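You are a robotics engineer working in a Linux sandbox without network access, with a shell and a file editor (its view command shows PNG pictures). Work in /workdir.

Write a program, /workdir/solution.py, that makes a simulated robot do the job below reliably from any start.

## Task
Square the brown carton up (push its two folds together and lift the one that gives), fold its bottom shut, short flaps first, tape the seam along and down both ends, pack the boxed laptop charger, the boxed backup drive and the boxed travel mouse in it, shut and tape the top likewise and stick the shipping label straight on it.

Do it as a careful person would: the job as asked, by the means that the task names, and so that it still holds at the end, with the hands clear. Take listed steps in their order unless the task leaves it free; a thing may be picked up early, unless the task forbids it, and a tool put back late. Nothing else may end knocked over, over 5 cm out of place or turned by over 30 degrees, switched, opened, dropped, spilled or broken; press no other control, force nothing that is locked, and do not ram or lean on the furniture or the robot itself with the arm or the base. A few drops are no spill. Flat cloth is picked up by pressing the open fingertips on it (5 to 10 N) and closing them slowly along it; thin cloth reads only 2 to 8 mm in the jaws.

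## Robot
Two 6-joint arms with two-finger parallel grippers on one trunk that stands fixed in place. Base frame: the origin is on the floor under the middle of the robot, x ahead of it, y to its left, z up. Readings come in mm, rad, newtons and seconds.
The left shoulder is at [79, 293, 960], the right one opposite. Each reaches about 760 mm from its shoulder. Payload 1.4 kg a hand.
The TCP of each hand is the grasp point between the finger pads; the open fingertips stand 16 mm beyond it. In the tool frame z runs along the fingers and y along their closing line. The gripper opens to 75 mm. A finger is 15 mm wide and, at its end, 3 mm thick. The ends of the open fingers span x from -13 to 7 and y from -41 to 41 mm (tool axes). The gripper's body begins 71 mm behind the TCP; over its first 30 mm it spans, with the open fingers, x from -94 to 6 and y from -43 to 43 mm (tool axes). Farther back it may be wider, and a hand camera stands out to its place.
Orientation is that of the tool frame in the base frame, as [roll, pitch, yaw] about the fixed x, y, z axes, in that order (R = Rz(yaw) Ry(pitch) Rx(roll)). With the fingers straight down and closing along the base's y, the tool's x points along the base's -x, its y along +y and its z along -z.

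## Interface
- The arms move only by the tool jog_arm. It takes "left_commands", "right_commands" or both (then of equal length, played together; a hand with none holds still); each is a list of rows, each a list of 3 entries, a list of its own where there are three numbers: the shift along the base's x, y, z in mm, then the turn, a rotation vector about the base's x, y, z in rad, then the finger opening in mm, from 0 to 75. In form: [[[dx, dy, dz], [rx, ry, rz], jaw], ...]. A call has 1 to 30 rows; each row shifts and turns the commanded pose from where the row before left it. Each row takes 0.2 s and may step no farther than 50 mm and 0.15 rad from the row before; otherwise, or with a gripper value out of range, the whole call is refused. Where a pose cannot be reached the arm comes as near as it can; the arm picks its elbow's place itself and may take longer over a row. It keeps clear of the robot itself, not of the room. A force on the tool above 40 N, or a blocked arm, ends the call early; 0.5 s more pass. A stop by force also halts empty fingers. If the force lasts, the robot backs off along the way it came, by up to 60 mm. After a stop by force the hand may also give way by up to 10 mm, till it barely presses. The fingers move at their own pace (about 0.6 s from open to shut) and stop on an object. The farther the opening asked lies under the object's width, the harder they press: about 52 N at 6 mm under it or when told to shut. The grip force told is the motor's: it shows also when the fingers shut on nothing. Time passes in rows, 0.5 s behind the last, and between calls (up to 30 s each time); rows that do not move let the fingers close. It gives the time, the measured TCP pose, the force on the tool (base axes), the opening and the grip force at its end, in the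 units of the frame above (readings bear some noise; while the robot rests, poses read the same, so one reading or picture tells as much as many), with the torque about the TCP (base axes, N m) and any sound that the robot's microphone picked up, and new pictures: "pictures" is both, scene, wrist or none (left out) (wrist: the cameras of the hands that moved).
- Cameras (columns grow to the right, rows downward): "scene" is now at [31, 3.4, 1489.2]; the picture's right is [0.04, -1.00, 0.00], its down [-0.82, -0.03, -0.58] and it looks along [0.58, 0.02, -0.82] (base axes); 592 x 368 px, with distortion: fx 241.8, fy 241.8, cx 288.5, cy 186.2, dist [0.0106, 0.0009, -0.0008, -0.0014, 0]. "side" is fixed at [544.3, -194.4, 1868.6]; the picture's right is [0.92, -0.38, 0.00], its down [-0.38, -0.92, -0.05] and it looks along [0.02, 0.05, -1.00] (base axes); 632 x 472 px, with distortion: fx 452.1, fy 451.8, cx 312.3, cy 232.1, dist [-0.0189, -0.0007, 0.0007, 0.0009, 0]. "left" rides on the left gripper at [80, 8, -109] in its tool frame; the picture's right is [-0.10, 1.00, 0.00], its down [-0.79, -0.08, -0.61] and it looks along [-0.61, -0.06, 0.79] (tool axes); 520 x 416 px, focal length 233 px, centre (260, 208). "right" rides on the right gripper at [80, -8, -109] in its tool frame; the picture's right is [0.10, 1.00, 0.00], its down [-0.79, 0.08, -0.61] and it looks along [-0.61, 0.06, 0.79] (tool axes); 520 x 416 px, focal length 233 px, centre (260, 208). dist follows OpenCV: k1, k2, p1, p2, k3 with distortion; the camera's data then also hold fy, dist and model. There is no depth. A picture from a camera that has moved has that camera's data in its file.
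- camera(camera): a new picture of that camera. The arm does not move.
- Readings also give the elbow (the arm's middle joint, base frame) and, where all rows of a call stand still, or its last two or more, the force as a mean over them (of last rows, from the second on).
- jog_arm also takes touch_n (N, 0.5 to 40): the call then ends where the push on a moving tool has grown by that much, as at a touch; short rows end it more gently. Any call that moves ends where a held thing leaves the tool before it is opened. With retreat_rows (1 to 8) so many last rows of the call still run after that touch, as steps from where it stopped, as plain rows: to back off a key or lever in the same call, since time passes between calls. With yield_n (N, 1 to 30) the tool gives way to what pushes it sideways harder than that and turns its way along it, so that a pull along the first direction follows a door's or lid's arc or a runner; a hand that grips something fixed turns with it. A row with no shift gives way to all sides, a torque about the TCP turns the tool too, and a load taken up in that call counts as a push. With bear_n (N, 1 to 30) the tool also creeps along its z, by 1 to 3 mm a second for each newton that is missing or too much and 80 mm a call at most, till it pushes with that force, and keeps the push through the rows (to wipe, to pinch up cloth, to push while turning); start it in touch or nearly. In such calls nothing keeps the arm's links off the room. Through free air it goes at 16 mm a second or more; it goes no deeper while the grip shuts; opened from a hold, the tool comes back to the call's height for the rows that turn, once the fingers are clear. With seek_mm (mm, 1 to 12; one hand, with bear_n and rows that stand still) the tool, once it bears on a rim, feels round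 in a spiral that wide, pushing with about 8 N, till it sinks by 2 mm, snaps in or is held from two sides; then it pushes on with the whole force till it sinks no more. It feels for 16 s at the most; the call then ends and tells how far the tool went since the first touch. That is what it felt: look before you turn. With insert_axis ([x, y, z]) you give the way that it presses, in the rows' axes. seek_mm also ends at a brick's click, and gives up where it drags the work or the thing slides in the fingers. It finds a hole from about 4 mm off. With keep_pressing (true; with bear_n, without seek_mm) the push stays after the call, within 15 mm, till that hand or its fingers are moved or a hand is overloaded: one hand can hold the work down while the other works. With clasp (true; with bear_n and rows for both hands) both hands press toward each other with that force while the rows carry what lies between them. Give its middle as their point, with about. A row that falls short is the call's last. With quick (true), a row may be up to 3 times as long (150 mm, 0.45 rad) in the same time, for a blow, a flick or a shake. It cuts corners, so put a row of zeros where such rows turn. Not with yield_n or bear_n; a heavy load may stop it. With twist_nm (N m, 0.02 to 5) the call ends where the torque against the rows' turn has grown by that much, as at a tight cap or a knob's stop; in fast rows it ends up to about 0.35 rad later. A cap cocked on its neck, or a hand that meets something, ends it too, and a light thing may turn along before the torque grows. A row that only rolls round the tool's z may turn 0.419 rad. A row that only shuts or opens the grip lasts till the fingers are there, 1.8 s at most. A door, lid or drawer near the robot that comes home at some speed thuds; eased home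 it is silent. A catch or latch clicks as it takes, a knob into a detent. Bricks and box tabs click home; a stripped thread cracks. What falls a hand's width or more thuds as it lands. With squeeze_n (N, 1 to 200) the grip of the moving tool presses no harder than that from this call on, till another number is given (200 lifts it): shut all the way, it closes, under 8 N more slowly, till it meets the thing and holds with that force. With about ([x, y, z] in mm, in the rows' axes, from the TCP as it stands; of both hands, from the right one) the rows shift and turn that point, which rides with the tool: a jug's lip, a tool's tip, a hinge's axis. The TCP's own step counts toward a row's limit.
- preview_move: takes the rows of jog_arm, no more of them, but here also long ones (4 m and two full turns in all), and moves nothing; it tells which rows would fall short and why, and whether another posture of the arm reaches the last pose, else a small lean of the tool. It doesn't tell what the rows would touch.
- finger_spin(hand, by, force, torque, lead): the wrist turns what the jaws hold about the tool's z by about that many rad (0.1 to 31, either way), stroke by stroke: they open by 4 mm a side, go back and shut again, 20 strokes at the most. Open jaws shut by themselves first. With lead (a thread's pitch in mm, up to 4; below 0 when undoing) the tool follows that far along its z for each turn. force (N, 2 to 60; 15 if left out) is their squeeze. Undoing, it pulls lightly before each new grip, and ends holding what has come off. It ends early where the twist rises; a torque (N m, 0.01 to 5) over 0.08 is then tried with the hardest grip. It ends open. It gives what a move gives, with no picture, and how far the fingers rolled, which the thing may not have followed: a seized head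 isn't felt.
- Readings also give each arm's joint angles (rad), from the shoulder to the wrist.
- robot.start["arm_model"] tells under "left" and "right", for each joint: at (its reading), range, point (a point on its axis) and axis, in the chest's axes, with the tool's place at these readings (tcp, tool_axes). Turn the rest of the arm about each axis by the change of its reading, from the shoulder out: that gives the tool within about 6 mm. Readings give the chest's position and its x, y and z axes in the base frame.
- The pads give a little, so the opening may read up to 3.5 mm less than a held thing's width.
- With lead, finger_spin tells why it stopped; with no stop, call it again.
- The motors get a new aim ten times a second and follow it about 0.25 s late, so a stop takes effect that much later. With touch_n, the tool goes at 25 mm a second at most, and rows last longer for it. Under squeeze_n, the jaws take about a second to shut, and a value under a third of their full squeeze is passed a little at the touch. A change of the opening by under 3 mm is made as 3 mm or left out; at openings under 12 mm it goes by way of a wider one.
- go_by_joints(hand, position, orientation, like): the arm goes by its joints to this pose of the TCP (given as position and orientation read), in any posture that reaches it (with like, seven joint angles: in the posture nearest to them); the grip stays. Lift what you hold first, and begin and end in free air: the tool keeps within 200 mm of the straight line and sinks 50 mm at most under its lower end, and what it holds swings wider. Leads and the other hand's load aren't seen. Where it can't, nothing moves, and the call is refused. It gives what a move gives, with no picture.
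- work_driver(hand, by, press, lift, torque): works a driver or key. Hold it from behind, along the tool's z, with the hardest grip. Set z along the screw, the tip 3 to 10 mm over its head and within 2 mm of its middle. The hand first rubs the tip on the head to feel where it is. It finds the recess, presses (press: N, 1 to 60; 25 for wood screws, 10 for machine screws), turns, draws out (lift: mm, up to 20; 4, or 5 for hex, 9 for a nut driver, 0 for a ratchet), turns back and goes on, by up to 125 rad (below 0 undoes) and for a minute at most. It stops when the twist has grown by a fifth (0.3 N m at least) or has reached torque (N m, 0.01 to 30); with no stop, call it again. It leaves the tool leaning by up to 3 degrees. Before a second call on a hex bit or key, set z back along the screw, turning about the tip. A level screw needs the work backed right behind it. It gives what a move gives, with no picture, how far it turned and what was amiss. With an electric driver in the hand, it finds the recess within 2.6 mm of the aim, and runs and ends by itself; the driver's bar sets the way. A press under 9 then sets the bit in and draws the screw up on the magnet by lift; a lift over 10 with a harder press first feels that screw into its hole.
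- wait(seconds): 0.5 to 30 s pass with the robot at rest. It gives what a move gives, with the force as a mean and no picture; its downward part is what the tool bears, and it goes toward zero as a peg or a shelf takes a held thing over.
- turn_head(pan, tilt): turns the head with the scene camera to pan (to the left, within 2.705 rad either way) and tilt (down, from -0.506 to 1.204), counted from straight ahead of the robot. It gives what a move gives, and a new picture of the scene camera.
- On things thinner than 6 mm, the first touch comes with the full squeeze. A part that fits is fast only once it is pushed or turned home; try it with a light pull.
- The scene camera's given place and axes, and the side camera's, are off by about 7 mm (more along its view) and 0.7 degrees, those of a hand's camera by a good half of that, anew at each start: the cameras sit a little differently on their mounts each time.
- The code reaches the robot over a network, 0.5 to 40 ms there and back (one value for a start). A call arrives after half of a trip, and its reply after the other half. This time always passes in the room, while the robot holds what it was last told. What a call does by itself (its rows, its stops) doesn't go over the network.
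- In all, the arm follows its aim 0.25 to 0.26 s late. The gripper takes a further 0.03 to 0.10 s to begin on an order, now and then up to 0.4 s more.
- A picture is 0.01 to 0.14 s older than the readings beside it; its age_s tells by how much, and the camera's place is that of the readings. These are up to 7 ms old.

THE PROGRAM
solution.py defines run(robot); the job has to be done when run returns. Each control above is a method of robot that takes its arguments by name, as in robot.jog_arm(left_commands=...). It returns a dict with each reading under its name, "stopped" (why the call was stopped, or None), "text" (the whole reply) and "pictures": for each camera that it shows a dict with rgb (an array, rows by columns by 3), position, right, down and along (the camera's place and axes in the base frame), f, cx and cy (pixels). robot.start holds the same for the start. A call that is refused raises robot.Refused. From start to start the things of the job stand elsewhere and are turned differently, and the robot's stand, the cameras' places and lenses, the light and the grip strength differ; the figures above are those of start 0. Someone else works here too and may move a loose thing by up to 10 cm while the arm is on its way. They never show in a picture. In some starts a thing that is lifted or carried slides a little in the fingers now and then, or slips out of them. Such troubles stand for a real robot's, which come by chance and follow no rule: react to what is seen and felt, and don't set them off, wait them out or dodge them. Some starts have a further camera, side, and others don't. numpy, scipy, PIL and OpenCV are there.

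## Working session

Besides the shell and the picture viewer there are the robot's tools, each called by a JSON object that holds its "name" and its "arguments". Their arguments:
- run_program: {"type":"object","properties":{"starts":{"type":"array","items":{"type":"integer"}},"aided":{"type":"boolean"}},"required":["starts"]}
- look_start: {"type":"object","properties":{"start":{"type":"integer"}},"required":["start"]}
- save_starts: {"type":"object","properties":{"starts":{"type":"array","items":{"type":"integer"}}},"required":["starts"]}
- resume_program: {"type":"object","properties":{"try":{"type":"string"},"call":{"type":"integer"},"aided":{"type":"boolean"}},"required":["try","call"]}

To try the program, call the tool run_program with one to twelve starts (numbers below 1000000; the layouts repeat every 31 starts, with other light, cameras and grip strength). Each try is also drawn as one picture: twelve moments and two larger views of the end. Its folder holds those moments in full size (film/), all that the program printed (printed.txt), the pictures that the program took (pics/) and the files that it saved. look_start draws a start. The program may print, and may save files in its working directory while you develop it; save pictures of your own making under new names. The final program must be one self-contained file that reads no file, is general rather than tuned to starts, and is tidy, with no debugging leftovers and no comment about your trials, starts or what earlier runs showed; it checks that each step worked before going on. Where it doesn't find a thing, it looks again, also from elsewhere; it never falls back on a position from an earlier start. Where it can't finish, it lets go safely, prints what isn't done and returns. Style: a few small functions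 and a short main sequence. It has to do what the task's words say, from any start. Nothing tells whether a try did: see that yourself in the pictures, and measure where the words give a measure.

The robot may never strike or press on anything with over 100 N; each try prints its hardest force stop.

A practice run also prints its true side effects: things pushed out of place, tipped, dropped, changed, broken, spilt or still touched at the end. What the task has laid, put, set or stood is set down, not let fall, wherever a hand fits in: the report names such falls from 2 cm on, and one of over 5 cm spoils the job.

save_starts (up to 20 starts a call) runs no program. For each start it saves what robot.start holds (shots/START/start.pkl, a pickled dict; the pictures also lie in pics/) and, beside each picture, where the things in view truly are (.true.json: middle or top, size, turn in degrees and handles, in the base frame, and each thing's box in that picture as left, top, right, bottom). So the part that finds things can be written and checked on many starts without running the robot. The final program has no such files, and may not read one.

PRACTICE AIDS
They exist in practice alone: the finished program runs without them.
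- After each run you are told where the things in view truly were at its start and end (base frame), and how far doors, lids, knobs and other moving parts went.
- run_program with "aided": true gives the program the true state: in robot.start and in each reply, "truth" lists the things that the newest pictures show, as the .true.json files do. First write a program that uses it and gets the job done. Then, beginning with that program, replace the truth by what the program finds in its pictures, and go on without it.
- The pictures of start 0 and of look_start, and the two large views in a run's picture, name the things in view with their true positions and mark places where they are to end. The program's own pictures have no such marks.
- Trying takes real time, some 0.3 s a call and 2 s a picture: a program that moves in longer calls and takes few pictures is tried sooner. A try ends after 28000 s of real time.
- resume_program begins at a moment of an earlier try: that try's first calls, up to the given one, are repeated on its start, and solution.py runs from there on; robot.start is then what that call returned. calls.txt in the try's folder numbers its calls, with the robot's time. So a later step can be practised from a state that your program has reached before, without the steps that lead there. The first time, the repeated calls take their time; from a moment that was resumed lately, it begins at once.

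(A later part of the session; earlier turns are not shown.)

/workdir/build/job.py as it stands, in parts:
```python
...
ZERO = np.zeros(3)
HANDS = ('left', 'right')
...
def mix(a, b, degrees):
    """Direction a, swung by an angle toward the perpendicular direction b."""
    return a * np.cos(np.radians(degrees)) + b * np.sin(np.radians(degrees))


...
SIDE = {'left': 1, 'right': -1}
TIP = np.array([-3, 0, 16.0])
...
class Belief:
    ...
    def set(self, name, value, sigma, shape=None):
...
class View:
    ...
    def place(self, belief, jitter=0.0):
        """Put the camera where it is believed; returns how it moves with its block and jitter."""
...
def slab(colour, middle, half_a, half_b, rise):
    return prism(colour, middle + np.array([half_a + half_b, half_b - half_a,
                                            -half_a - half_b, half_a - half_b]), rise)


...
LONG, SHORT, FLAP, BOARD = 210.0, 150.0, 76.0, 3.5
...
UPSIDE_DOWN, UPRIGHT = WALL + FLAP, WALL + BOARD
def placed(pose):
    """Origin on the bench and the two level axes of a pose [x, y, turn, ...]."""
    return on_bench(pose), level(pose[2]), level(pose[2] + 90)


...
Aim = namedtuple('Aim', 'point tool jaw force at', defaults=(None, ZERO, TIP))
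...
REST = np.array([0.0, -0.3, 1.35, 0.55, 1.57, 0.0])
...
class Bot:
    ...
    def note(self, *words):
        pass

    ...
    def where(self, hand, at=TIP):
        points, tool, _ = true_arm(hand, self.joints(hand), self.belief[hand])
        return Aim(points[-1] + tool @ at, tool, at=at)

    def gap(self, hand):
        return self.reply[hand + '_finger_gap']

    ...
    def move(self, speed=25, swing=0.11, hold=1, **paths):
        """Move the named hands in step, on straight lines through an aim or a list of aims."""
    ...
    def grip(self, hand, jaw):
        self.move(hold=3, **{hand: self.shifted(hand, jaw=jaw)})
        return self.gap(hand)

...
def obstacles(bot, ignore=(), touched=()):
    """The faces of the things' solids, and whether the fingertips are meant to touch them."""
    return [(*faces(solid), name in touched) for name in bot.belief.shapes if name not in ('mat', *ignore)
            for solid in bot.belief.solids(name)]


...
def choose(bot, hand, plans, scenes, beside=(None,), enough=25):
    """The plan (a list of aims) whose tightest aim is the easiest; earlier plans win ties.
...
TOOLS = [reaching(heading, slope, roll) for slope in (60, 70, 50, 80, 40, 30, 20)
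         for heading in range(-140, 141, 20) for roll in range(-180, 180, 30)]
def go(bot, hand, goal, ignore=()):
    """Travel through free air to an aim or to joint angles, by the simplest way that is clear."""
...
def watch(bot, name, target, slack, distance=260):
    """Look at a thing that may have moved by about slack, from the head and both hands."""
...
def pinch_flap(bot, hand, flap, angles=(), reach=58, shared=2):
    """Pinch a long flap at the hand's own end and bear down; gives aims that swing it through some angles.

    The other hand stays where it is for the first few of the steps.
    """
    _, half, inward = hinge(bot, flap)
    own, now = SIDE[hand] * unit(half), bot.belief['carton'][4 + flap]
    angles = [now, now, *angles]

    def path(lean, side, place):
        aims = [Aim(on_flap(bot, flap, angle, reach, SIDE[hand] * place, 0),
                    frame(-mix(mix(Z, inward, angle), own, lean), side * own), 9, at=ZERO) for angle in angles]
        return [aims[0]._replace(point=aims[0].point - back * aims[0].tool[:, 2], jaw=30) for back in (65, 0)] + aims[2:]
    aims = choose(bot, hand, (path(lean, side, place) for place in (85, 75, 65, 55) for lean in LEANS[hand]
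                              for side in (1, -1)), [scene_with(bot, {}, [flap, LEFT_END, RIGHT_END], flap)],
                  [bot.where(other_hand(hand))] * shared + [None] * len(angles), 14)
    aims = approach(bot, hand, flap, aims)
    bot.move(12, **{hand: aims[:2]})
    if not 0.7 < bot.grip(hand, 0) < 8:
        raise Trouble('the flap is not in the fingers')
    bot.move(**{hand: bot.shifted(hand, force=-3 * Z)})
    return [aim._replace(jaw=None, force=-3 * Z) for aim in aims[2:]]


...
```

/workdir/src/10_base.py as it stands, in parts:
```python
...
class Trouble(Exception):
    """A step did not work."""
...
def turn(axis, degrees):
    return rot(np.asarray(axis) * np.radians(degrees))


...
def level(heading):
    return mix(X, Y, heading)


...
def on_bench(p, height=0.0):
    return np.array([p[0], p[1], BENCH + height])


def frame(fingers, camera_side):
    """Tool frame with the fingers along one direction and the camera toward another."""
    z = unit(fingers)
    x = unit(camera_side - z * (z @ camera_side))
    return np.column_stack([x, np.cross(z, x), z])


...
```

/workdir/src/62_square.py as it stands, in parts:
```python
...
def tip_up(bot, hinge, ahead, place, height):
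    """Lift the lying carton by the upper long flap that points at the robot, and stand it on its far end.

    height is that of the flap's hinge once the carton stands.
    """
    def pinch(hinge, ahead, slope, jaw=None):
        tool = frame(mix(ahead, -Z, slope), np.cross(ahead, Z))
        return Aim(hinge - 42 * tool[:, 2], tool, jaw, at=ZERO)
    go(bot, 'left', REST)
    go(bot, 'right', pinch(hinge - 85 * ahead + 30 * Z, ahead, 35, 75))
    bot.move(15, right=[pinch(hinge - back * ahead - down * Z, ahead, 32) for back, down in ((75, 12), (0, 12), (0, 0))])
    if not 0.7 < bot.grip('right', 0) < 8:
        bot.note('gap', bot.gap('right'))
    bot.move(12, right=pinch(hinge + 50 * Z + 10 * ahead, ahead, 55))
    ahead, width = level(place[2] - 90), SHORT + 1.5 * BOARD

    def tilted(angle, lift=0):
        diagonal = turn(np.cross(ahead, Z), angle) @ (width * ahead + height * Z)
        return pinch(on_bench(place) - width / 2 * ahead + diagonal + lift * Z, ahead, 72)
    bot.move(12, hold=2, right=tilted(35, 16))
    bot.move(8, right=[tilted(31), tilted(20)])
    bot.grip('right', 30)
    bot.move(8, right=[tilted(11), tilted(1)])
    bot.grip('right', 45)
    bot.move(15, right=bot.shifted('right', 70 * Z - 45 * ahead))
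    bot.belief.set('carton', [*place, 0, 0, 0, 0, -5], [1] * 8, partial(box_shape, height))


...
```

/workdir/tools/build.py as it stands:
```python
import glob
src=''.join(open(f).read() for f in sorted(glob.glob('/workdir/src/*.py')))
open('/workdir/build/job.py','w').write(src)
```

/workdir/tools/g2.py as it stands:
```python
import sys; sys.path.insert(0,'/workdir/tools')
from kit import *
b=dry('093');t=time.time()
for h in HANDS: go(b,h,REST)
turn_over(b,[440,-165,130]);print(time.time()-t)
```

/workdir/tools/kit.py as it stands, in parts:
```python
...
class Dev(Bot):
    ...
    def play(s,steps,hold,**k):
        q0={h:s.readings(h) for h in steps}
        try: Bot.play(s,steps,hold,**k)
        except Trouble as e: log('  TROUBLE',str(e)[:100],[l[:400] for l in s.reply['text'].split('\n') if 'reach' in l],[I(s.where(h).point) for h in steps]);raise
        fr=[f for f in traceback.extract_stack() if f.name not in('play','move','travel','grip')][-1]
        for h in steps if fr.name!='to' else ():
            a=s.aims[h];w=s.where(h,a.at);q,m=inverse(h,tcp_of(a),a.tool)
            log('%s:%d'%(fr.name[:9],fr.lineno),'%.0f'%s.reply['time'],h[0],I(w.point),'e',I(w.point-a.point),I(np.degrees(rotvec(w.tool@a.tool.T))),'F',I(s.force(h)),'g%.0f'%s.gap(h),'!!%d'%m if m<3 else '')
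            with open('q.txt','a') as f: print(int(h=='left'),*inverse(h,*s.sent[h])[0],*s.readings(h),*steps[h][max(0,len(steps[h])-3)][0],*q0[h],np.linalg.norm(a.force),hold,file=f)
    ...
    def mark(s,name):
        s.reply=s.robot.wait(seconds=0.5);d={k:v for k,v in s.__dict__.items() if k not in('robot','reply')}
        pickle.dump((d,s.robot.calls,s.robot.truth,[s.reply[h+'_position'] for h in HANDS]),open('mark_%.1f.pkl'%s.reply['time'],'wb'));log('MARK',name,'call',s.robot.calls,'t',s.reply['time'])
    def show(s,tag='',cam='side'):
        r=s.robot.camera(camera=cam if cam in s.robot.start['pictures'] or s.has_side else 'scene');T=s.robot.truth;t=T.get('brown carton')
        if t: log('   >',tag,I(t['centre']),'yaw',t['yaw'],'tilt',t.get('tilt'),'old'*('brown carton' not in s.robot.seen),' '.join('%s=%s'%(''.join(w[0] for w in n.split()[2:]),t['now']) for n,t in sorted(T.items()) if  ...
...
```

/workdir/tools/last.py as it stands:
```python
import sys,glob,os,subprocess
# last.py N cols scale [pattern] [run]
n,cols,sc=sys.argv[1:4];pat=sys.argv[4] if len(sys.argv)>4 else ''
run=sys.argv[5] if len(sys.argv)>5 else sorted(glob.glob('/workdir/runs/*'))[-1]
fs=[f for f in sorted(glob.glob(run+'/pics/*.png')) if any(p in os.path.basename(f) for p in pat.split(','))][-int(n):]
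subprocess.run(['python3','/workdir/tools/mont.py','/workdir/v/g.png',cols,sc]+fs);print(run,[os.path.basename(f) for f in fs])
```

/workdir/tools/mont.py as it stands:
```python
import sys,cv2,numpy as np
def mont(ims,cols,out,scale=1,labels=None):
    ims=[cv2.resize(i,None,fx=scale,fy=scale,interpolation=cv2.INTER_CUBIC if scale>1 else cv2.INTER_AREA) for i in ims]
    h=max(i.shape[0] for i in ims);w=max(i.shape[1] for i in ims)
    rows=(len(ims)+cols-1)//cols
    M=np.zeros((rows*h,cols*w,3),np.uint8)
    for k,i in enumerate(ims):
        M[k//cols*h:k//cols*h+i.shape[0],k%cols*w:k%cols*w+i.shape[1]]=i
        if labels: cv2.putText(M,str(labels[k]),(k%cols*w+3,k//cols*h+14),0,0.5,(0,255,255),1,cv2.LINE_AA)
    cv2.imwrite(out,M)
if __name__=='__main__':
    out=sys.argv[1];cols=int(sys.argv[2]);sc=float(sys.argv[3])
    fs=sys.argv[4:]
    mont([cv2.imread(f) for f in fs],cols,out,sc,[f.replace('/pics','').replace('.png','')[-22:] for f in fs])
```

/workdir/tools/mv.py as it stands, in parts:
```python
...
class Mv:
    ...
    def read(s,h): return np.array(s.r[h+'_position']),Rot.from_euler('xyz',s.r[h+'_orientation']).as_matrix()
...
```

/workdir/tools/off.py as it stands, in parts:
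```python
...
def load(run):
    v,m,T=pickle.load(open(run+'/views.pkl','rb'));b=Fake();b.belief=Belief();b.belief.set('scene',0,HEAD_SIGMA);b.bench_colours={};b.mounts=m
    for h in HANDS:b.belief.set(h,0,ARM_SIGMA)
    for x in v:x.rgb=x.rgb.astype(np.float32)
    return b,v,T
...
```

View /workdir/v/g.png

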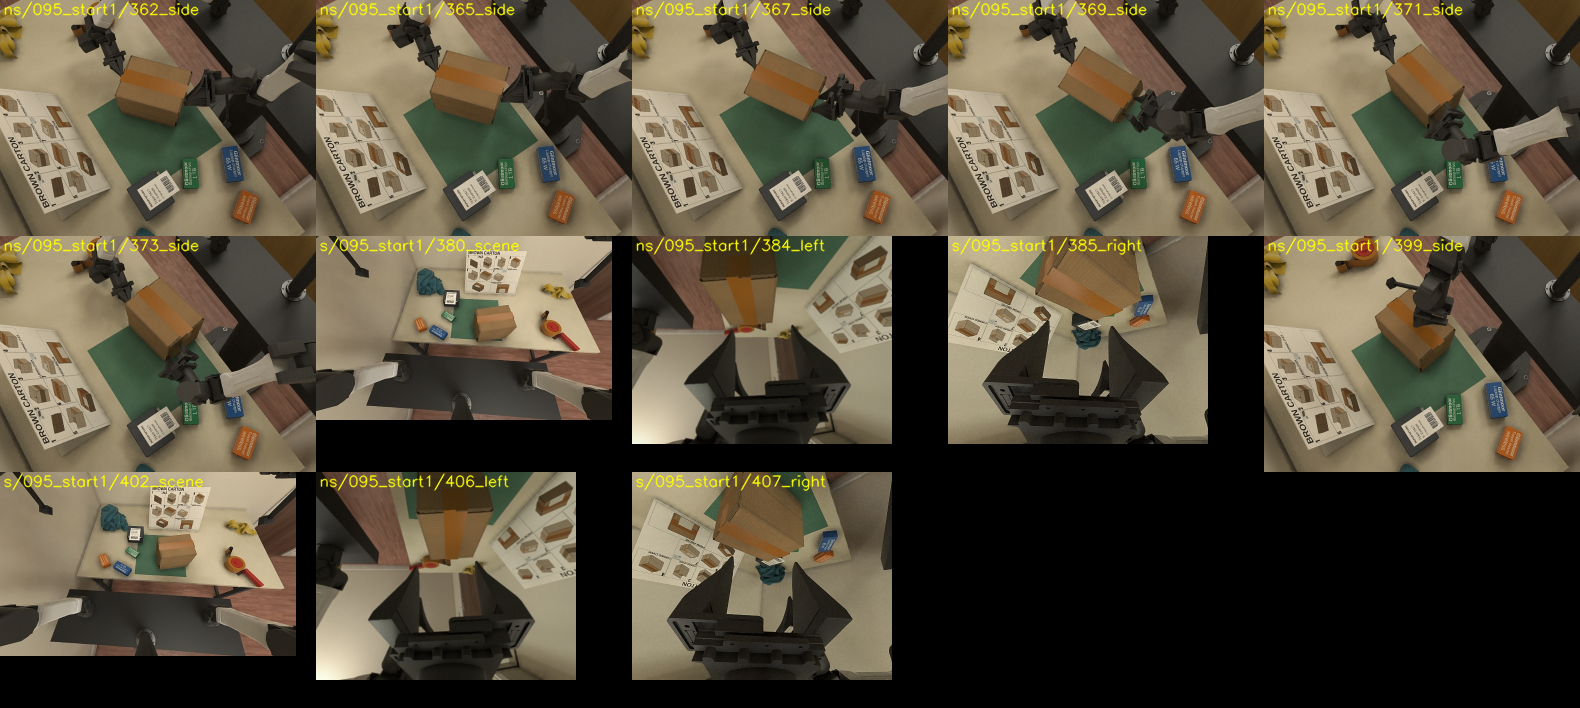

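```bash
cd /workdir && cat > src/68_turn.py <<'EOF'


# ---------------------------------------------------------------- turning the carton over

AXLE_HEIGHT, AXLE_OFF, CLASP = 100.0, 50.0, 14.0


def foremost(tool, direction):
    """The corner of the shut fingertips that leads in a direction."""
    return TIP + np.clip(tool.T @ direction * 5, -1, 1) * [10, 3, 0]


def roll_over(bot, place):
    """Lift the carton between two fingertips on its ends, near the near wall, so that it swings onto its far wall."""
    pose, solids = bot.belief['carton'], bot.belief.solids('carton')
    along, around = level(pose[2]), obstacles(bot, ['carton'])
    axle, lying = on_bench(pose, AXLE_HEIGHT) + AXLE_OFF * level(pose[2] + 90), SHORT / 2 + BOARD + AXLE_OFF
    stages = [(on_bench(axle + share * (place - axle), height), turn(Z, share * (place[2] - pose[2])) @ turn(along, angle))
              for share, height, angle in ((0, AXLE_HEIGHT, 0), (0.2, 150, 30), (0.5, 175, 75), (1, 175, 90), (1, lying, 90))]
    scenes = [around + [(normals @ spin.T, offsets - normals @ axle + normals @ spin.T @ middle, True)
                        for normals, offsets in map(faces, solids)] for middle, spin in stages]

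    def pivots(hand):
        inward = -SIDE[hand] * along
        for tool in sorted((tool for tool in TOOLS if inward @ tool[:, 2] > 0.4), key=lambda tool: -inward @ tool[:, 2]):
            yield [Aim(middle - (LONG / 2 + BOARD) * spin @ inward, tool, 0, at=foremost(tool, inward))
                   for middle, spin in stages]
    paths = {hand: choose(bot, hand, pivots(hand), scenes, enough=12) for hand in HANDS}

    def both(step, off=0, push=0, lift=0):
        out = {hand: SIDE[hand] * stages[step][1] @ along for hand in HANDS}
        return {hand: aims[step]._replace(point=aims[step].point + off * out[hand] + lift * Z, force=-push * out[hand])
                for hand, aims in paths.items()}
    for hand, aim in both(0, 30).items():
        go(bot, hand, aim)
    bot.move(5, **both(0))
    for step in range(len(stages)):
        bot.move(8, **both(step, 0, CLASP))
        bot.show()
    bot.move(**both(-1))
    bot.move(10, **both(-1, 30))
    bot.belief.set('carton', place, [1, 1, 1], lying_shape)


def lying_shape(pose):
    """The carton on its far wall, about the axle that it swung on; its top flaps point along v."""
    origin, u, v = placed(pose)
    half = (UPSIDE_DOWN + BOARD) / 2
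    return [slab('card', origin + (AXLE_HEIGHT - half) * v, (LONG / 2 + BOARD) * u, half * v, (SHORT + 2 * BOARD) * Z)]


def turn_over(bot, place):
    """Turn the carton onto its taped bottom, in two quarter turns."""
    roll_over(bot, np.array([place[0], place[1], 100]))
    bot.note('lying', watch(bot, 'carton', on_bench(place, 80), [12, 12, 6])[1], bot.belief['carton'])
    bot.mark('lying')
    origin, _, v = placed(bot.belief['carton'])
    tip_up(bot, origin + (AXLE_HEIGHT - FLAP) * v + (SHORT + 1.5 * BOARD) * Z, -v, place, UPRIGHT)
EOF
python3 - <<'EOF'
s=open('/workdir/src/62_square.py').read()
s=s.replace("        bot.note('gap', bot.gap('right'))\n","        raise Trouble('the flap is not in the fingers')\n")
open('/workdir/src/62_square.py','w').write(s)
EOF
python3 tools/build.py;python3 tools/g2.py; grep -v "^watch" /tmp/log.txt | cut -c1-60 | grep "#\|!!"
```

```text
0.4655272960662842
   # ease left 12 (-60, 20, -90)
   # ease right 12 (80, 20, -180)
   # ease left 25 (-76, 55, 0)
   # ease right 25 (45, 55, 0)
   # lying 0.6 [ 440. -165.  100.]
```

{"name": "resume_program", "arguments": {"try": "093_start1", "call": 304, "aided": true}}

```text
start 1: the program ran to its end; ended at 625 s after 35 calls; force stops 0; side effects: none; picture: runs/096_start1/film.png
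truly, at the start (base frame, mm): brown carton middle [450.0, -115.0, 742.0], turned -90.0 degrees; boxed laptop charger middle [350.0, 186.0, 757.0], turned 62.0 degrees; brown carton inside top [410.0, -115.0, 818.0], turned -90.0 degrees; boxed backup drive middle [489.0, 132.0, 752.0], turned -122.0 degrees; boxed travel mouse middle [402.0, 323.0, 758.0], turned 32.0 degrees; shipping label middle [614.0, 120.0, 815.0], turned -90.0 degrees; brown carton left bottom flap middle [370.0, -85.0, 748.0], turned to 0.0 degrees (shut 90.0, open 0.0); brown carton front bottom flap middle [366.0, -115.0, 742.0], turned to 0.0 degrees (shut 90.0, open 0.0); brown carton left wall middle [450.0, -85.0, 748.0], turned to 2.0 degrees (shut 90.0, open 0.0); brown carton back bottom flap middle [366.0, -265.0, 751.0], turned to 0.0 degrees (shut 90.0, open 0.0); brown carton back wall middle [450.0, -265.0, 751.0], turned to 178.0 degrees (shut 90.0, open 0.0); brown carton left top flap middle [530.0, -85.0, 748.0], turned to 0.0 degrees (shut 90.0, open 0.0); brown carton front top flap middle [534.0, -115.0, 742.0], turned to 0.0 degrees (shut 90.0, open 0.0); brown carton back top flap middle [534.0, -265.0, 751.0], turned to 0.0 degrees (shut 90.0, open 0.0); label feeder middle [640.0, 120.0, 777.0], turned -90.0 degrees
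truly, at the end (base frame, mm): brown carton middle [493.0, -91.0, 895.0], turned -142.0 degrees; boxed laptop charger middle [350.0, 186.0, 757.0], turned 62.0 degrees; boxed backup drive middle [489.0, 132.0, 752.0], turned -122.0 degrees; boxed travel mouse middle [402.0, 323.0, 758.0], turned 32.0 degrees; shipping label middle [614.0, 120.0, 815.0], turned -90.0 degrees; brown carton right wall middle [407.0, -159.0, 819.0], turned to 88.1 degrees (shut 90.0, open 0.0); brown carton right top flap middle [358.0, -96.0, 819.0], turned to 0.4 degrees (shut 90.0, open 0.0); brown carton front top flap middle [441.0, -25.0, 894.0], turned to 1.5 degrees (shut 90.0, open 0.0); brown carton right bottom flap middle [463.0, -168.0, 817.0], turned to 89.8 degrees (shut 90.0, open 0.0); brown carton front bottom flap middle [521.0, -127.0, 857.0], turned to 90.1 degrees (shut 90.0, open 0.0); brown carton back bottom flap middle [517.0, -130.0, 780.0], turned to 90.1 degrees (shut 90.0, open 0.0); brown carton back wall middle [489.0, -94.0, 742.0], turned to 91.9 degrees (shut 90.0, open 0.0); brown carton back top flap middle [437.0, -28.0, 743.0], turned to 1.3 degrees (shut 90.0, open 0.0); brown carton left bottom flap middle [571.0, -83.0, 820.0], turned to 89.8 degrees (shut 90.0, open 0.0); brown carton left wall middle [575.0, -27.0, 818.0], turned to 88.1 degrees (shut 90.0, open 0.0); brown carton left top flap middle [525.0, 36.0, 818.0], turned to -0.0 degrees (shut 90.0, open 0.0)
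truly, parts that move: brown carton left bottom flap turns from 90 (shut) to 0 (open) degrees: 0 at the start, 0 to 89.9 on the way, 89.8 at the end; brown carton front bottom flap turns from 90 (shut) to 0 (open) degrees: 0 at the start, 0 to 90.2 on the way, 90.1 at the end; brown carton left wall turns from 90 (shut) to 0 (open) degrees: 2 at the start, 2 to 88.1 on the way, 88.1 at the end; brown carton back bottom flap turns from 90 (shut) to 0 (open) degrees: 0 at the start, 0 to 90.2 on the way, 90.1 at the end; brown carton back wall turns from 90 (shut) to 0 (open) degrees: 178 at the start, 91.9 to 178 on the way, 91.9 at the end; brown carton left top flap turns from 90 (shut) to 0 (open) degrees: 0 at the start, 0 to 0 on the way, -0 at the end; brown carton front top flap turns from 90 (shut) to 0 (open) degrees: 0 at the start, 0 to 9.1 on the way, 1.5 at the end; brown carton back top flap turns from 90 (shut) to 0 (open) degrees: 0 at the start, 0 to 3.3 on the way, 1.3 at the end
```

```bash
cd /workdir && tools/lg 200 130 | grep -v "^go\|^watch" | tail -52; python3 tools/last.py 14 5 0.5
```

```text
 # ease left 12 (-60, 20, -90)
 # ease right 12 (80, 20, -180)
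roll_over:1382 575 l [336 -114 852] e [0 -1 12] [-1 -1 -1] F [-2 1 2] g0 
roll_over:1382 575 r [471 -281 835] e [-3 -1 -5] [0 0 1] F [1 -2 -1] g0 
roll_over:1384 577 l [340 -112 850] e [5 1 10] [0 -1 1] F [-7 9 0] g0 
roll_over:1384 577 r [468 -281 836] e [-5 0 -4] [0 1 0] F [7 -9 0] g0 
 > [380 -213 861] yaw -49 tilt 90 bbf=90.2 fbf=90.2 lbf=89.9 lw=88.1 rbf=89.9 
roll_over:1384 579 l [359 -100 906] e [8 1 16] [-2 -1 2] F [-8 10 -1] g0 
roll_over:1384 579 r [468 -281 880] e [-3 -1 -10] [-2 0 1] F [8 -11 -3] g0 
 > [398 -201 922] yaw -56 tilt 114 bbf=90.2 fbf=90.2 lbf=89.9 lw=88.1 rbf=89.9 
roll_over:1384 581 l [378 -85 933] e [2 -3 18] [-2 -1 0] F [-6 10 0] g0 
roll_over:1384 581 r [465 -279 904] e [-2 0 -11] [-1 0 1] F [6 -10 -2] g0 
 > [443 -170 931] yaw -63 tilt 163 bbf=90.2 fbf=90.2 lbf=89.8 lw=88.1 rbf=89.8 
roll_over:1384 583 l [416 -68 939] e [-5 -9 24] [-3 -2 -2] F [-2 1 0] g0 
roll_over:1384 583 r [451 -263 913] e [-7 9 -2] [0 2 2] F [1 -1 -1] g0 
 > [503 -135 895] yaw -84 tilt 180 bbf=90.2 fbf=90.1 lbf=89.8 lw=88.1 rbf=89.8 
roll_over:1384 585 l [418 -70 901] e [-3 -12 32] [-4 -3 -3] F [-2 0 2] g0 
roll_over:1384 585 r [450 -263 871] e [-9 9 3] [0 2 2] F [0 -1 1] g0 
 > [503 -135 895] yaw -84 tilt 180 fbf=90.1 ftf=3 lbf=89.8 lw=88.1 rbf=89.8 
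roll_over:1386 586 l [421 -64 897] e [0 -6 28] [-4 -3 -2] F [-1 -2 5] g0 
roll_over:1386 586 r [455 -272 867] e [-4 0 -1] [0 0 1] F [0 1 0] g0 
roll_over:1387 588 l [418 -34 894] e [2 -5 26] [-3 -3 -1] F [0 -1 4] g0 
roll_over:1387 588 r [465 -303 870] e [1 -1 1] [0 -1 -1] F [-2 2 0] g0 
 # ease left 25 (-76, 55, 0)
 # ease right 25 (45, 55, 0)
 # lying 0.15873015873015872 [439.2 -106.9 122.3]
MARK lying call 334 t 611.0
tip_up:1028 623 r [388 -140 916] e [-1 -2 -2] [0 0 0] F [0 0 -1] g74 
tip_up:1029 625 r [387 -142 916] e [-2 -3 -2] [0 0 0] F [1 1 -1] g0 
FAILED Trouble('the flap is not in the fingers') [('run', 6), ('turn_over', 1404), ('tip_up', 1030)]
 > [493 -91 895] yaw -142 tilt 180 bbf=90.1 fbf=90.1 lbf=89.8 lw=88.1 
/workdir/runs/096_start1 ['363_side.png', '365_side.png', '367_side.png', '369_side.png', '371_side.png', '377_scene.png', '381_left.png', '382_right.png', '388_side.png']
```

View /workdir/v/g.png

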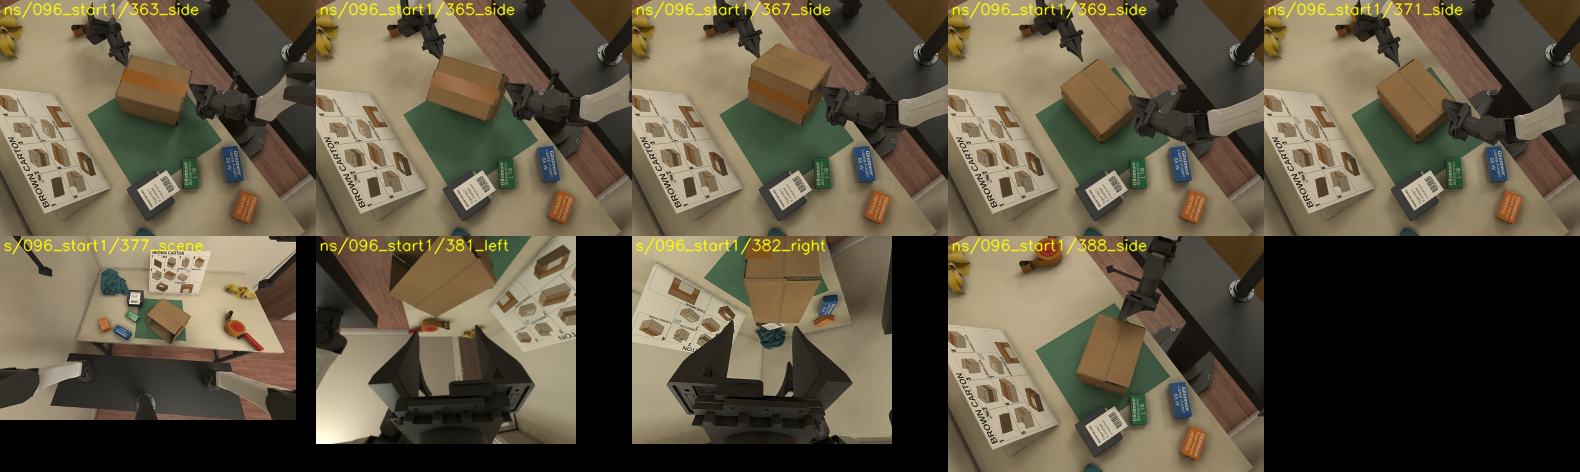

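```bash
cd /workdir && python3 - <<'EOF'
s=open('/workdir/src/68_turn.py').read()
i=s.index('def roll_over');j=s.index('def lying_shape')
s=s[:i]+'''def roll_over(bot, place):
    """Lift the carton between two fingertips on its ends, near the near wall, so that it swings onto its far wall."""
    pose, solids = bot.belief['carton'], bot.belief.solids('carton')
    along, around = level(pose[2]), obstacles(bot, ['carton'])
    axle, lying = on_bench(pose, AXLE_HEIGHT) + AXLE_OFF * level(pose[2] + 90), SHORT / 2 + BOARD + AXLE_OFF
    heights = AXLE_HEIGHT + np.array([0, 5, 12, 24, 36, 48, 58, 66, 70, 60, 45, lying - AXLE_HEIGHT])
    middles = [on_bench(axle + share * (on_bench(place) - axle), height) for share, height in zip(np.linspace(0, 1, 12), heights)]
    scenes = [around + [(normals @ spin.T, offsets - normals @ axle + normals @ spin.T @ middle, True)
                        for normals, offsets in map(faces, solids)]
              for middle, angle in zip(middles, (0, 2, 6, 12, 20, 30, 45, 65, 80, 90, 90, 90)) for spin in [turn(along, angle)]]

    def pivots(hand):
        inward = -SIDE[hand] * along
        for tool in sorted((tool for tool in TOOLS if inward @ tool[:, 2] > 0.4), key=lambda tool: -inward @ tool[:, 2]):
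            yield [Aim(middle - (LONG / 2 + BOARD) * inward, tool, 0, at=foremost(tool, inward)) for middle in middles]
    paths = {hand: choose(bot, hand, pivots(hand), scenes, enough=12) for hand in HANDS}
    leads = dict.fromkeys(HANDS, ZERO)

    def both(step, off=0, push=0):
        return {hand: aims[step]._replace(point=aims[step].point + leads[hand] + off * SIDE[hand] * along,
                                          force=-push * SIDE[hand] * along) for hand, aims in paths.items()}
    for hand, aim in both(0, 30).items():
        go(bot, hand, aim)
    for step, off, push in [(0, 18, 0), (0, 8, 0), (0, 0, 0), (0, 0, CLASP / 2)] + [(k, 0, CLASP) for k in range(12)]:
        bot.move(6, **both(step, off, push))
        misses = {hand: bot.where(hand, aims[step].at).point - aims[step].point for hand, aims in paths.items()}
        leads = {hand: leads[hand] - 0.6 * (miss - (miss @ along) * along) for hand, miss in misses.items()}
        bot.note('clasp', step, *[np.round(np.array([along, np.cross(along, Z), Z]) @ v).astype(int) for v in (*misses.values(), *leads.values())])
        if step in (4, 6, 8, 10, 11): bot.show()  # DEV
        if push and (misses['right'] - misses['left']) @ along > 22:
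            raise Trouble('the carton has slipped from the fingertips')
    bot.move(**both(-1))
    bot.move(10, **both(-1, 30))
    bot.belief.set('carton', [*place[:2], pose[2]], [1, 1, 1], lying_shape)


'''+s[j:]
s=s.replace("roll_over(bot, np.array([place[0], place[1], 100]))","roll_over(bot, place)").replace("100.0, 50.0, 14.0","100.0, 50.0, 12.0")
open('/workdir/src/68_turn.py','w').write(s)

s=open('/workdir/src/62_square.py').read()
i=s.index('    def pinch(hinge');j=s.index("    bot.belief.set('carton', [*place, 0, 0, 0, 0, -5]")
s=s[:i]+'''    onward, width = level(place[2] - 90), SHORT + 1.5 * BOARD

    def tilted(angle):
        return on_bench(place) - width / 2 * onward + turn(np.cross(onward, Z), angle) @ (width * onward + height * Z)
    stages = [(hinge - 85 * ahead + 30 * Z, ahead, 35), (hinge - 75 * ahead - 12 * Z, ahead, 32),
              (hinge - 12 * Z, ahead, 32), (hinge, ahead, 32), (hinge + 50 * Z + 10 * ahead, ahead, 55),
              (tilted(35) + 16 * Z, onward, 72), *((tilted(angle), onward, 72) for angle in (31, 20, 11, 1)),
              (tilted(1) + 70 * Z - 45 * onward, onward, 72)]

    def path(lean, side):
        return [Aim(hinge - 42 * mix(way, -Z, slope), frame(mix(mix(way, -Z, slope), np.cross(way, Z), lean),
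                                                            side * np.cross(way, Z)), at=ZERO) for hinge, way, slope in stages]
    go(bot, 'left', REST)
    aims = choose(bot, 'right', (path(lean, side) for lean in (0, 15, -15, 30, -30) for side in (1, -1)),
                  [obstacles(bot, ['carton'])], enough=14)
    go(bot, 'right', aims[0]._replace(jaw=75))
    bot.move(15, right=aims[1:4])
    if not 0.7 < bot.grip('right', 0) < 8:
        raise Trouble('the flap is not in the fingers')
    bot.move(12, right=aims[4])
    bot.move(12, hold=2, right=aims[5])
    bot.move(8, right=aims[6:8])
    bot.grip('right', 30)
    bot.move(8, right=aims[8:10])
    bot.grip('right', 45)
    bot.move(15, right=aims[10])
'''+s[j:]
open('/workdir/src/62_square.py','w').write(s)
s=open('/workdir/tools/kit.py').read()
s=s.replace("for h in steps if fr.name!='to' else ():","for h in steps if fr.name not in('to','roll_over') else ():")
open('/workdir/tools/kit.py','w').write(s)
EOF
python3 tools/build.py;python3 tools/g2.py; grep -v "^watch\|clasp" /tmp/log.txt | cut -c1-60 | grep "#\|!!"
```

```text
   # ease left 12 (-60, 20, -90)
   # ease right 12 (80, 20, -180)Traceback (most recent call last):
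  File "/workdir/tools/g2.py", line 5, in <module>
    turn_over(b,[440,-165,130]);print(time.time()-t)
    ~~~~~~~~~^^^^^^^^^^^^^^^^^^
  File "/workdir/build/job.py", line 1410, in turn_over
    roll_over(bot, place)
    ~~~~~~~~~^^^^^^^^^^^^
  File "/workdir/build/job.py", line 1395, in roll_over
    raise Trouble('the carton has slipped from the fingertips')
job.Trouble: the carton has slipped from the fingertips
```

{"name": "resume_program", "arguments": {"try": "093_start1", "call": 304, "aided": true}}

```text
start 1: the program ran to its end; ended at 661 s after 62 calls; force stops 0; side effects: none; picture: runs/097_start1/film.png
truly, at the start (base frame, mm): brown carton middle [450.0, -115.0, 742.0], turned -90.0 degrees; boxed laptop charger middle [350.0, 186.0, 757.0], turned 62.0 degrees; brown carton inside top [410.0, -115.0, 818.0], turned -90.0 degrees; boxed backup drive middle [489.0, 132.0, 752.0], turned -122.0 degrees; boxed travel mouse middle [402.0, 323.0, 758.0], turned 32.0 degrees; shipping label middle [614.0, 120.0, 815.0], turned -90.0 degrees; brown carton left bottom flap middle [370.0, -85.0, 748.0], turned to 0.0 degrees (shut 90.0, open 0.0); brown carton front bottom flap middle [366.0, -115.0, 742.0], turned to 0.0 degrees (shut 90.0, open 0.0); brown carton left wall middle [450.0, -85.0, 748.0], turned to 2.0 degrees (shut 90.0, open 0.0); brown carton back bottom flap middle [366.0, -265.0, 751.0], turned to 0.0 degrees (shut 90.0, open 0.0); brown carton back wall middle [450.0, -265.0, 751.0], turned to 178.0 degrees (shut 90.0, open 0.0); brown carton left top flap middle [530.0, -85.0, 748.0], turned to 0.0 degrees (shut 90.0, open 0.0); brown carton front top flap middle [534.0, -115.0, 742.0], turned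 to 0.0 degrees (shut 90.0, open 0.0); brown carton back top flap middle [534.0, -265.0, 751.0], turned to 0.0 degrees (shut 90.0, open 0.0); label feeder middle [640.0, 120.0, 777.0], turned -90.0 degrees
truly, at the end (base frame, mm): brown carton middle [471.0, -130.0, 787.0], turned -50.0 degrees; boxed laptop charger middle [350.0, 186.0, 757.0], turned 62.0 degrees; brown carton inside top [412.0, -179.0, 748.0], turned -50.0 degrees; boxed backup drive middle [489.0, 132.0, 752.0], turned -122.0 degrees; boxed travel mouse middle [402.0, 323.0, 758.0], turned 32.0 degrees; shipping label middle [614.0, 120.0, 815.0], turned -90.0 degrees; brown carton back top flap middle [357.0, -231.0, 871.0], turned to 1.0 degrees (shut 90.0, open 0.0); brown carton left top flap middle [345.0, -99.0, 867.0], turned to -0.0 degrees (shut 90.0, open 0.0); brown carton front top flap middle [474.0, -127.0, 871.0], turned to -5.3 degrees (shut 90.0, open 0.0); brown carton right top flap middle [483.0, -262.0, 867.0], turned to 0.2 degrees (shut 90.0, open 0.0); brown carton back wall middle [357.0, -232.0, 787.0], turned to 91.9 degrees (shut 90.0, open 0.0); brown carton left wall middle [345.0, -99.0, 787.0], turned to 88.1 degrees (shut 90.0, open 0.0); brown carton right wall middle [482.0, -263.0, 787.0], turned to 88.1 degrees (shut 90.0, open 0.0); brown carton back bottom flap middle [386.0, -207.0, 742.0], turned to 90.1 degrees (shut 90.0, open 0.0); brown carton left bottom flap middle [371.0, -127.0, 745.0], turned to 89.8 degrees (shut 90.0, open 0.0); brown carton right bottom flap middle [457.0, -234.0, 745.0], turned to 89.8 degrees (shut 90.0, open 0.0)
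truly, parts that move: brown carton left bottom flap turns from 90 (shut) to 0 (open) degrees: 0 at the start, 0 to 89.9 on the way, 89.8 at the end; brown carton front bottom flap turns from 90 (shut) to 0 (open) degrees: 0 at the start, 0 to 90.2 on the way, 90.1 at the end; brown carton left wall turns from 90 (shut) to 0 (open) degrees: 2 at the start, 2 to 88.1 on the way, 88.1 at the end; brown carton back bottom flap turns from 90 (shut) to 0 (open) degrees: 0 at the start, 0 to 90.2 on the way, 90.1 at the end; brown carton back wall turns from 90 (shut) to 0 (open) degrees: 178 at the start, 91.9 to 178 on the way, 91.9 at the end; brown carton left top flap turns from 90 (shut) to 0 (open) degrees: 0 at the start, 0 to 0 on the way, -0 at the end; brown carton front top flap turns from 90 (shut) to 0 (open) degrees: 0 at the start, -26.8 to 3.4 on the way, -5.3 at the end; brown carton back top flap turns from 90 (shut) to 0 (open) degrees: 0 at the start, 0 to 1.8 on the way, 1 at the end
```

```bash
cd /workdir && tools/lg 200 130 | grep -v "^go\|^watch" | tail -52; python3 tools/last.py 12 6 0.45
```

```text
 # ease left 12 (-60, 20, -90)
 # ease right 12 (80, 20, -180)
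 # clasp 0 [21 1 10] [-16 -3 -5] [0 0 -6] [0 2 3]
 # clasp 0 [9 0 3] [-7 -2 -2] [0 0 -8] [0 3 4]
 # clasp 0 [0 0 4] [1 -1 -1] [0 0 -10] [0 3 5]
 # clasp 0 [-1 4 1] [4 0 1] [0 -3 -11] [0 4 4]
 # clasp 0 [0 4 -2] [5 0 2] [0 -5 -10] [0 3 3]
 # clasp 1 [-2 -2 -1] [4 -1 0] [0 -4 -9] [0 4 4]
 # clasp 2 [-1 0 -2] [3 0 -1] [0 -4 -8] [0 4 4]
 # clasp 3 [-3 2 2] [3 1 -1] [0 -5 -9] [0 4 5]
 # clasp 4 [-4 2 2] [2 0 -1] [0 -6 -10] [0 3 6]
 > [398 -199 903] yaw -48 tilt 108 bbf=90.2 fbf=90.2 lbf=89.8 lw=88.1 rbf=89.8 
 # clasp 5 [-4 0 3] [2 0 -2] [0 -6 -12] [0 3 7]
 # clasp 6 [-2 1 -3] [4 -1 2] [0 -7 -10] [0 4 6]
 > [411 -184 932] yaw -48 tilt 129 bbf=90.1 fbf=90.1 lbf=89.8 lw=88.1 rbf=89.8 
 # clasp 7 [-2 1 -3] [4 0 -2] [0 -7 -8] [0 4 7]
 # clasp 8 [-2 0 -1] [3 0 -1] [0 -7 -8] [0 4 7]
 > [447 -154 929] yaw -49 tilt 168 bbf=90.1 fbf=90.1 lbf=89.8 lw=88.1 rbf=89.8 
 # clasp 9 [-2 2 0] [4 -1 7] [0 -8 -8] [0 4 3]
 # clasp 10 [-2 -3 -3] [4 1 2] [0 -6 -6] [0 4 2]
 > [452 -147 906] yaw -49 tilt 168 bbf=90.1 fbf=90.1 lbf=89.8 lw=88.1 rbf=89.8 
 # clasp 11 [-1 2 0] [4 1 1] [0 -8 -6] [0 3 1]
 > [453 -147 897] yaw -50 tilt 179 bbf=90.1 fbf=90.1 lbf=89.8 lw=88.1 rbf=89.8 
 # ease left 25 (-76, 55, 0)
 # ease right 25 (45, 55, 0)
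 # lying 0.4270557029177719 [440. -167.4 131.6]
MARK lying call 345 t 619.9
 # ease right 14 (42, 35, 90)
tip_up:1039 631 r [392 -208 915] e [-3 -1 -3] [0 -1 1] F [0 -1 -1] g74 
tip_up:1040 633 r [396 -205 925] e [1 2 7] [1 -2 1] F [1 0 1] g3 
tip_up:1042 635 r [409 -193 978] e [-2 0 -2] [0 0 0] F [0 0 -1] g2 
tip_up:1043 636 r [424 -177 962] e [-3 0 0] [0 0 1] F [-1 0 -1] g2 
tip_up:1044 639 r [454 -151 923] e [-4 -1 1] [0 0 1] F [-1 -1 0] g2 
tip_up:1045 640 r [453 -152 922] e [-4 -1 0] [0 0 1] F [0 0 0] g30 
tip_up:1046 642 r [480 -126 877] e [-8 -2 0] [0 1 1] F [-2 -1 1] g30 
tip_up:1047 644 r [483 -125 878] e [-5 -1 0] [0 0 1] F [0 0 0] g45 
tip_up:1048 646 r [455 -155 945] e [2 -2 -2] [0 0 0] F [1 0 0] g45 
 > [471 -130 787] yaw -50 tilt 90 fbf=90.1 ftf=-5.3 lbf=89.8 lw=88.1 rbf=89.8 
 # ease left 25 (-76, 55, 0)
 # ease right 25 (45, 55, 0)
0.6448445171849427 [415.2 -182.4 129.9 1.7 0.3 1.3 0.4 -4.4] ERR along -2.2 across 0.4 yaw 0.1
MARK upright call 366 t 661.3
/workdir/runs/097_start1 ['370_side.png', '373_side.png', '376_side.png', '379_side.png', '381_side.png', '389_scene.png', '393_left.png', '394_right.png', '408_side.png', '411_scene.png', '415_left.png', '416_right.png']
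```

View /workdir/v/g.png

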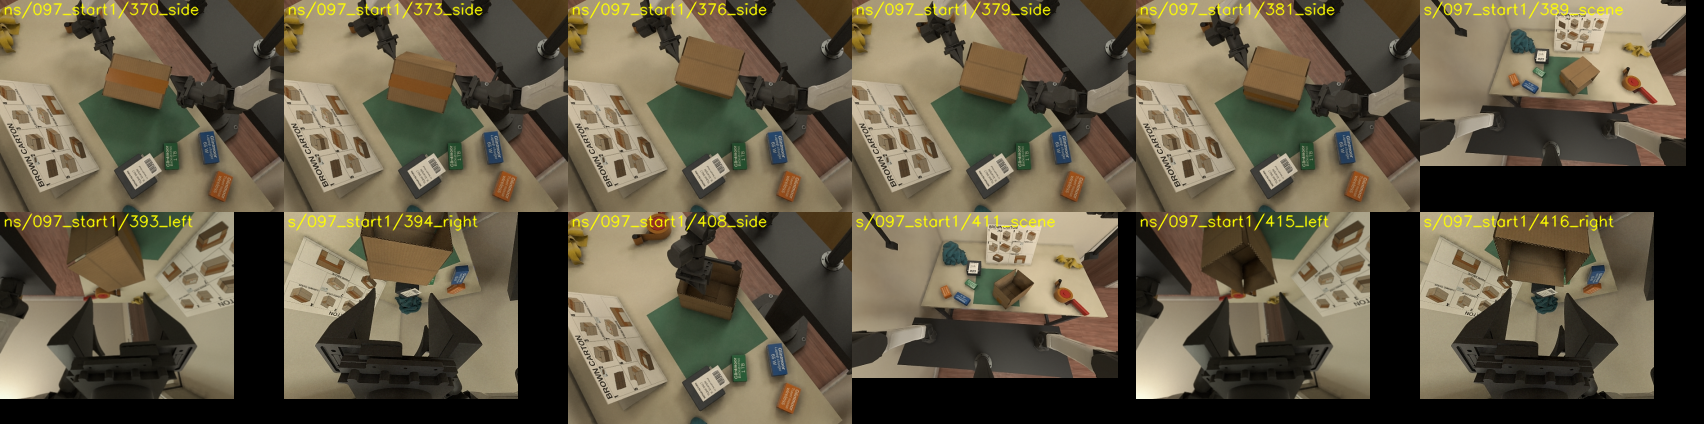

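```bash
cd /workdir
python3 - <<'EOF'
import pickle,numpy as np
L=pickle.load(open('/workdir/tools/layouts.pkl','rb'))
for s in sorted(L):
    d=L[s];o=[]
    for n in('charger','drive','mouse'):
        x,y,a=d[n][:3];r=np.hypot(x-60,y-300);rad=np.degrees(np.arctan2(y-300,x-60));o.append('%3d,%3d r%3d a%3d'%(x,y,r,(a-rad+90)%180-90))
    print(s,'mat',np.round(d['mat'][:3]).astype(int),'|',' | '.join(o),'| f',np.round(d['feeder'][:3]).astype(int),'flat',np.round(d['flat'][:3]).astype(int))
EOF
```

```text
0 mat [ 545 -100    2] | 401,106 r392 a-81 | 509, 51 r513 a-77 | 490,237 r434 a  7 | f [607  66 -94] flat [ 531 -233  -86]
1 mat [495  -5   2] | 350,186 r311 a 83 | 489,132 r460 a 79 | 402,323 r342 a 28 | f [614 120 -90] flat [ 450 -190  -90]
2 mat [505  15   2] | 405, 26 r440 a 50 | 463,131 r437 a-59 | 397,286 r337 a  4 | f [585 103 -60] flat [ 445 -213 -115]
3 mat [505 -10   4] | 390,225 r338 a-81 | 496,177 r453 a 32 | 379,362 r324 a-87 | f [614 184 -84] flat [ 498 -157  -64]
4 mat [450 -75   2] | 312,122 r308 a-64 | 434, 49 r450 a 12 | 388,264 r329 a-47 | f [547  96 -97] flat [ 480 -200  -10]Traceback (most recent call last):
  File "<stdin>", line 7, in <module>
KeyError: 'flat'
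```

```bash
cd /workdir && python3 - <<'EOF'
import pickle,numpy as np
L=pickle.load(open('/workdir/tools/layouts.pkl','rb'))
for s in sorted(L)[5:]:
    d=L[s];o=[]
    for n in('charger','drive','mouse'):
        x,y,a=d[n][:3];r=np.hypot(x-60,y-300);rad=np.degrees(np.arctan2(y-300,x-60));o.append('%3d,%3d r%3d a%d'%(x,y,r,(a-rad+90)%180-90))
    f=lambda k:' '.join('%d'%v for v in d[k][:3]) if k in d else '-'
    print(s,'m',f('mat'),'|','|'.join(o),'|f',f('feeder'),'|c',f('flat'))
EOF
```

```text
5 m 485 -45 2 | 348, 81 r361 a-28|493, 98 r477 a-65|414,276 r354 a80 |f 592 166 -99 |c -
6 m 520 50 36 | 406,197 r361 a-61|515,175 r471 a-89|494,335 r435 a89 |f 627 175 -99 |c 514 -166 -79
7 m 495 -30 2 | 348, 95 r353 a-43|454, 88 r447 a-62|418,230 r364 a47 |f 581 83 -72 |c 422 -222 -79
8 m 550 -115 -2 | 416,116 r400 a-42|539, 38 r545 a0|456,250 r399 a-69 |f 672 68 -84 |c -
9 m 540 -115 6 | 412, 84 r412 a-67|546, 54 r544 a-7|464,217 r412 a87 |f 662 112 -94 |c 525 -197 -53
10 m 455 -85 -2 | 304, 87 r323 a-36|443,138 r415 a-14|356,258 r298 a8 |f 562 112 -83 |c 479 -227 -64
11 m 530 -85 2 | 429, 26 r459 a-66|540, 77 r529 a-20|443,225 r390 a38 |f 664 70 -90 |c -
12 m 550 -50 -2 | 404,138 r380 a-70|529,126 r500 a-65|494,333 r435 a19 |f 664 144 -99 |c 492 -231 -77
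13 m 445 -50 -36 | 324, 47 r365 a-43|408, 85 r409 a-70|334,256 r277 a76 |f 535 115 -72 |c -
14 m 565 -20 -2 | 393, 28 r429 a-51|477,105 r460 a-66|433,233 r378 a45 |f 626 91 -52 |c 504 -262 -74
15 m 550 -125 2 | 398, 52 r419 a25|531,102 r510 a-85|486,245 r429 a17 |f 672 63 -91 |c -
16 m 565 -60 32 | 402,156 r371 a43|477, 59 r481 a21|457,268 r398 a43 |f 664 70 -90 |c 500 -240 -90
17 m 550 -130 -2 | 420, 90 r416 a-59|534, 77 r523 a57|430,212 r380 a34 |f 651 66 -92 |c -
18 m 480 -50 2 | 363, 95 r365 a-57|453,115 r434 a-87|447,262 r388 a82 |f 582 101 -124 |c 505 -265 -8
19 m 505 -130 2 | 358, 92 r363 a-64|479,106 r461 a-85|395,256 r337 a63 |f 572 68 -91 |c 491 -203 -24
20 m 520 20 32 | 343,148 r321 a-15|468,143 r437 a-89|393,283 r333 a11 |f 666 164 -99 |c 439 -155 -96
21 m 570 -155 2 | 398, 80 r403 a7|543,112 r518 a-45|430,260 r372 a71 |f 664 70 -90 |c 500 -240 -90
22 m 435 -135 -46 | 501, 95 r486 a77|570, 31 r576 a81|585,184 r537 a-16 |f 639 -45 -135 |c -
23 m 555 -135 2 | 407, 65 r419 a69|534,134 r502 a-60|432,230 r378 a-19 |f 664 70 -90 |c 522 -196 -98
24 m 570 -25 18 | 419,189 r375 a-71|520, 74 r512 a-8|464,325 r404 a-58 |f 646 159 -90 |c -
25 m 575 -60 -22 | 453, 49 r466 a31|630, 90 r607 a-8|487,214 r435 a73 |f 753 65 -94 |c -
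26 m 560 -135 -2 | 401,109 r390 a34|542,112 r517 a-62|488,261 r429 a71 |f 639 67 -94 |c 508 -181 -97
27 m 540 -125 2 | 439, 90 r433 a-71|536,127 r506 a-86|435,234 r380 a-66 |f 659 93 -94 |c -
28 m 495 -15 2 | 358,155 r331 a-58|485,177 r442 a49|436,341 r378 a-61 |f 605 185 -77 |c 524 -96 5
29 m 545 -125 2 | 437,112 r421 a-55|543, 65 r537 a83|469,271 r410 a-29 |f 671 59 -80 |c 544 -283 -75
30 m 500 -130 2 | 352, 30 r397 a-69|470,136 r441 a-83|419,272 r360 a78 |f 559 92 -92 |c 453 -297 -86
```

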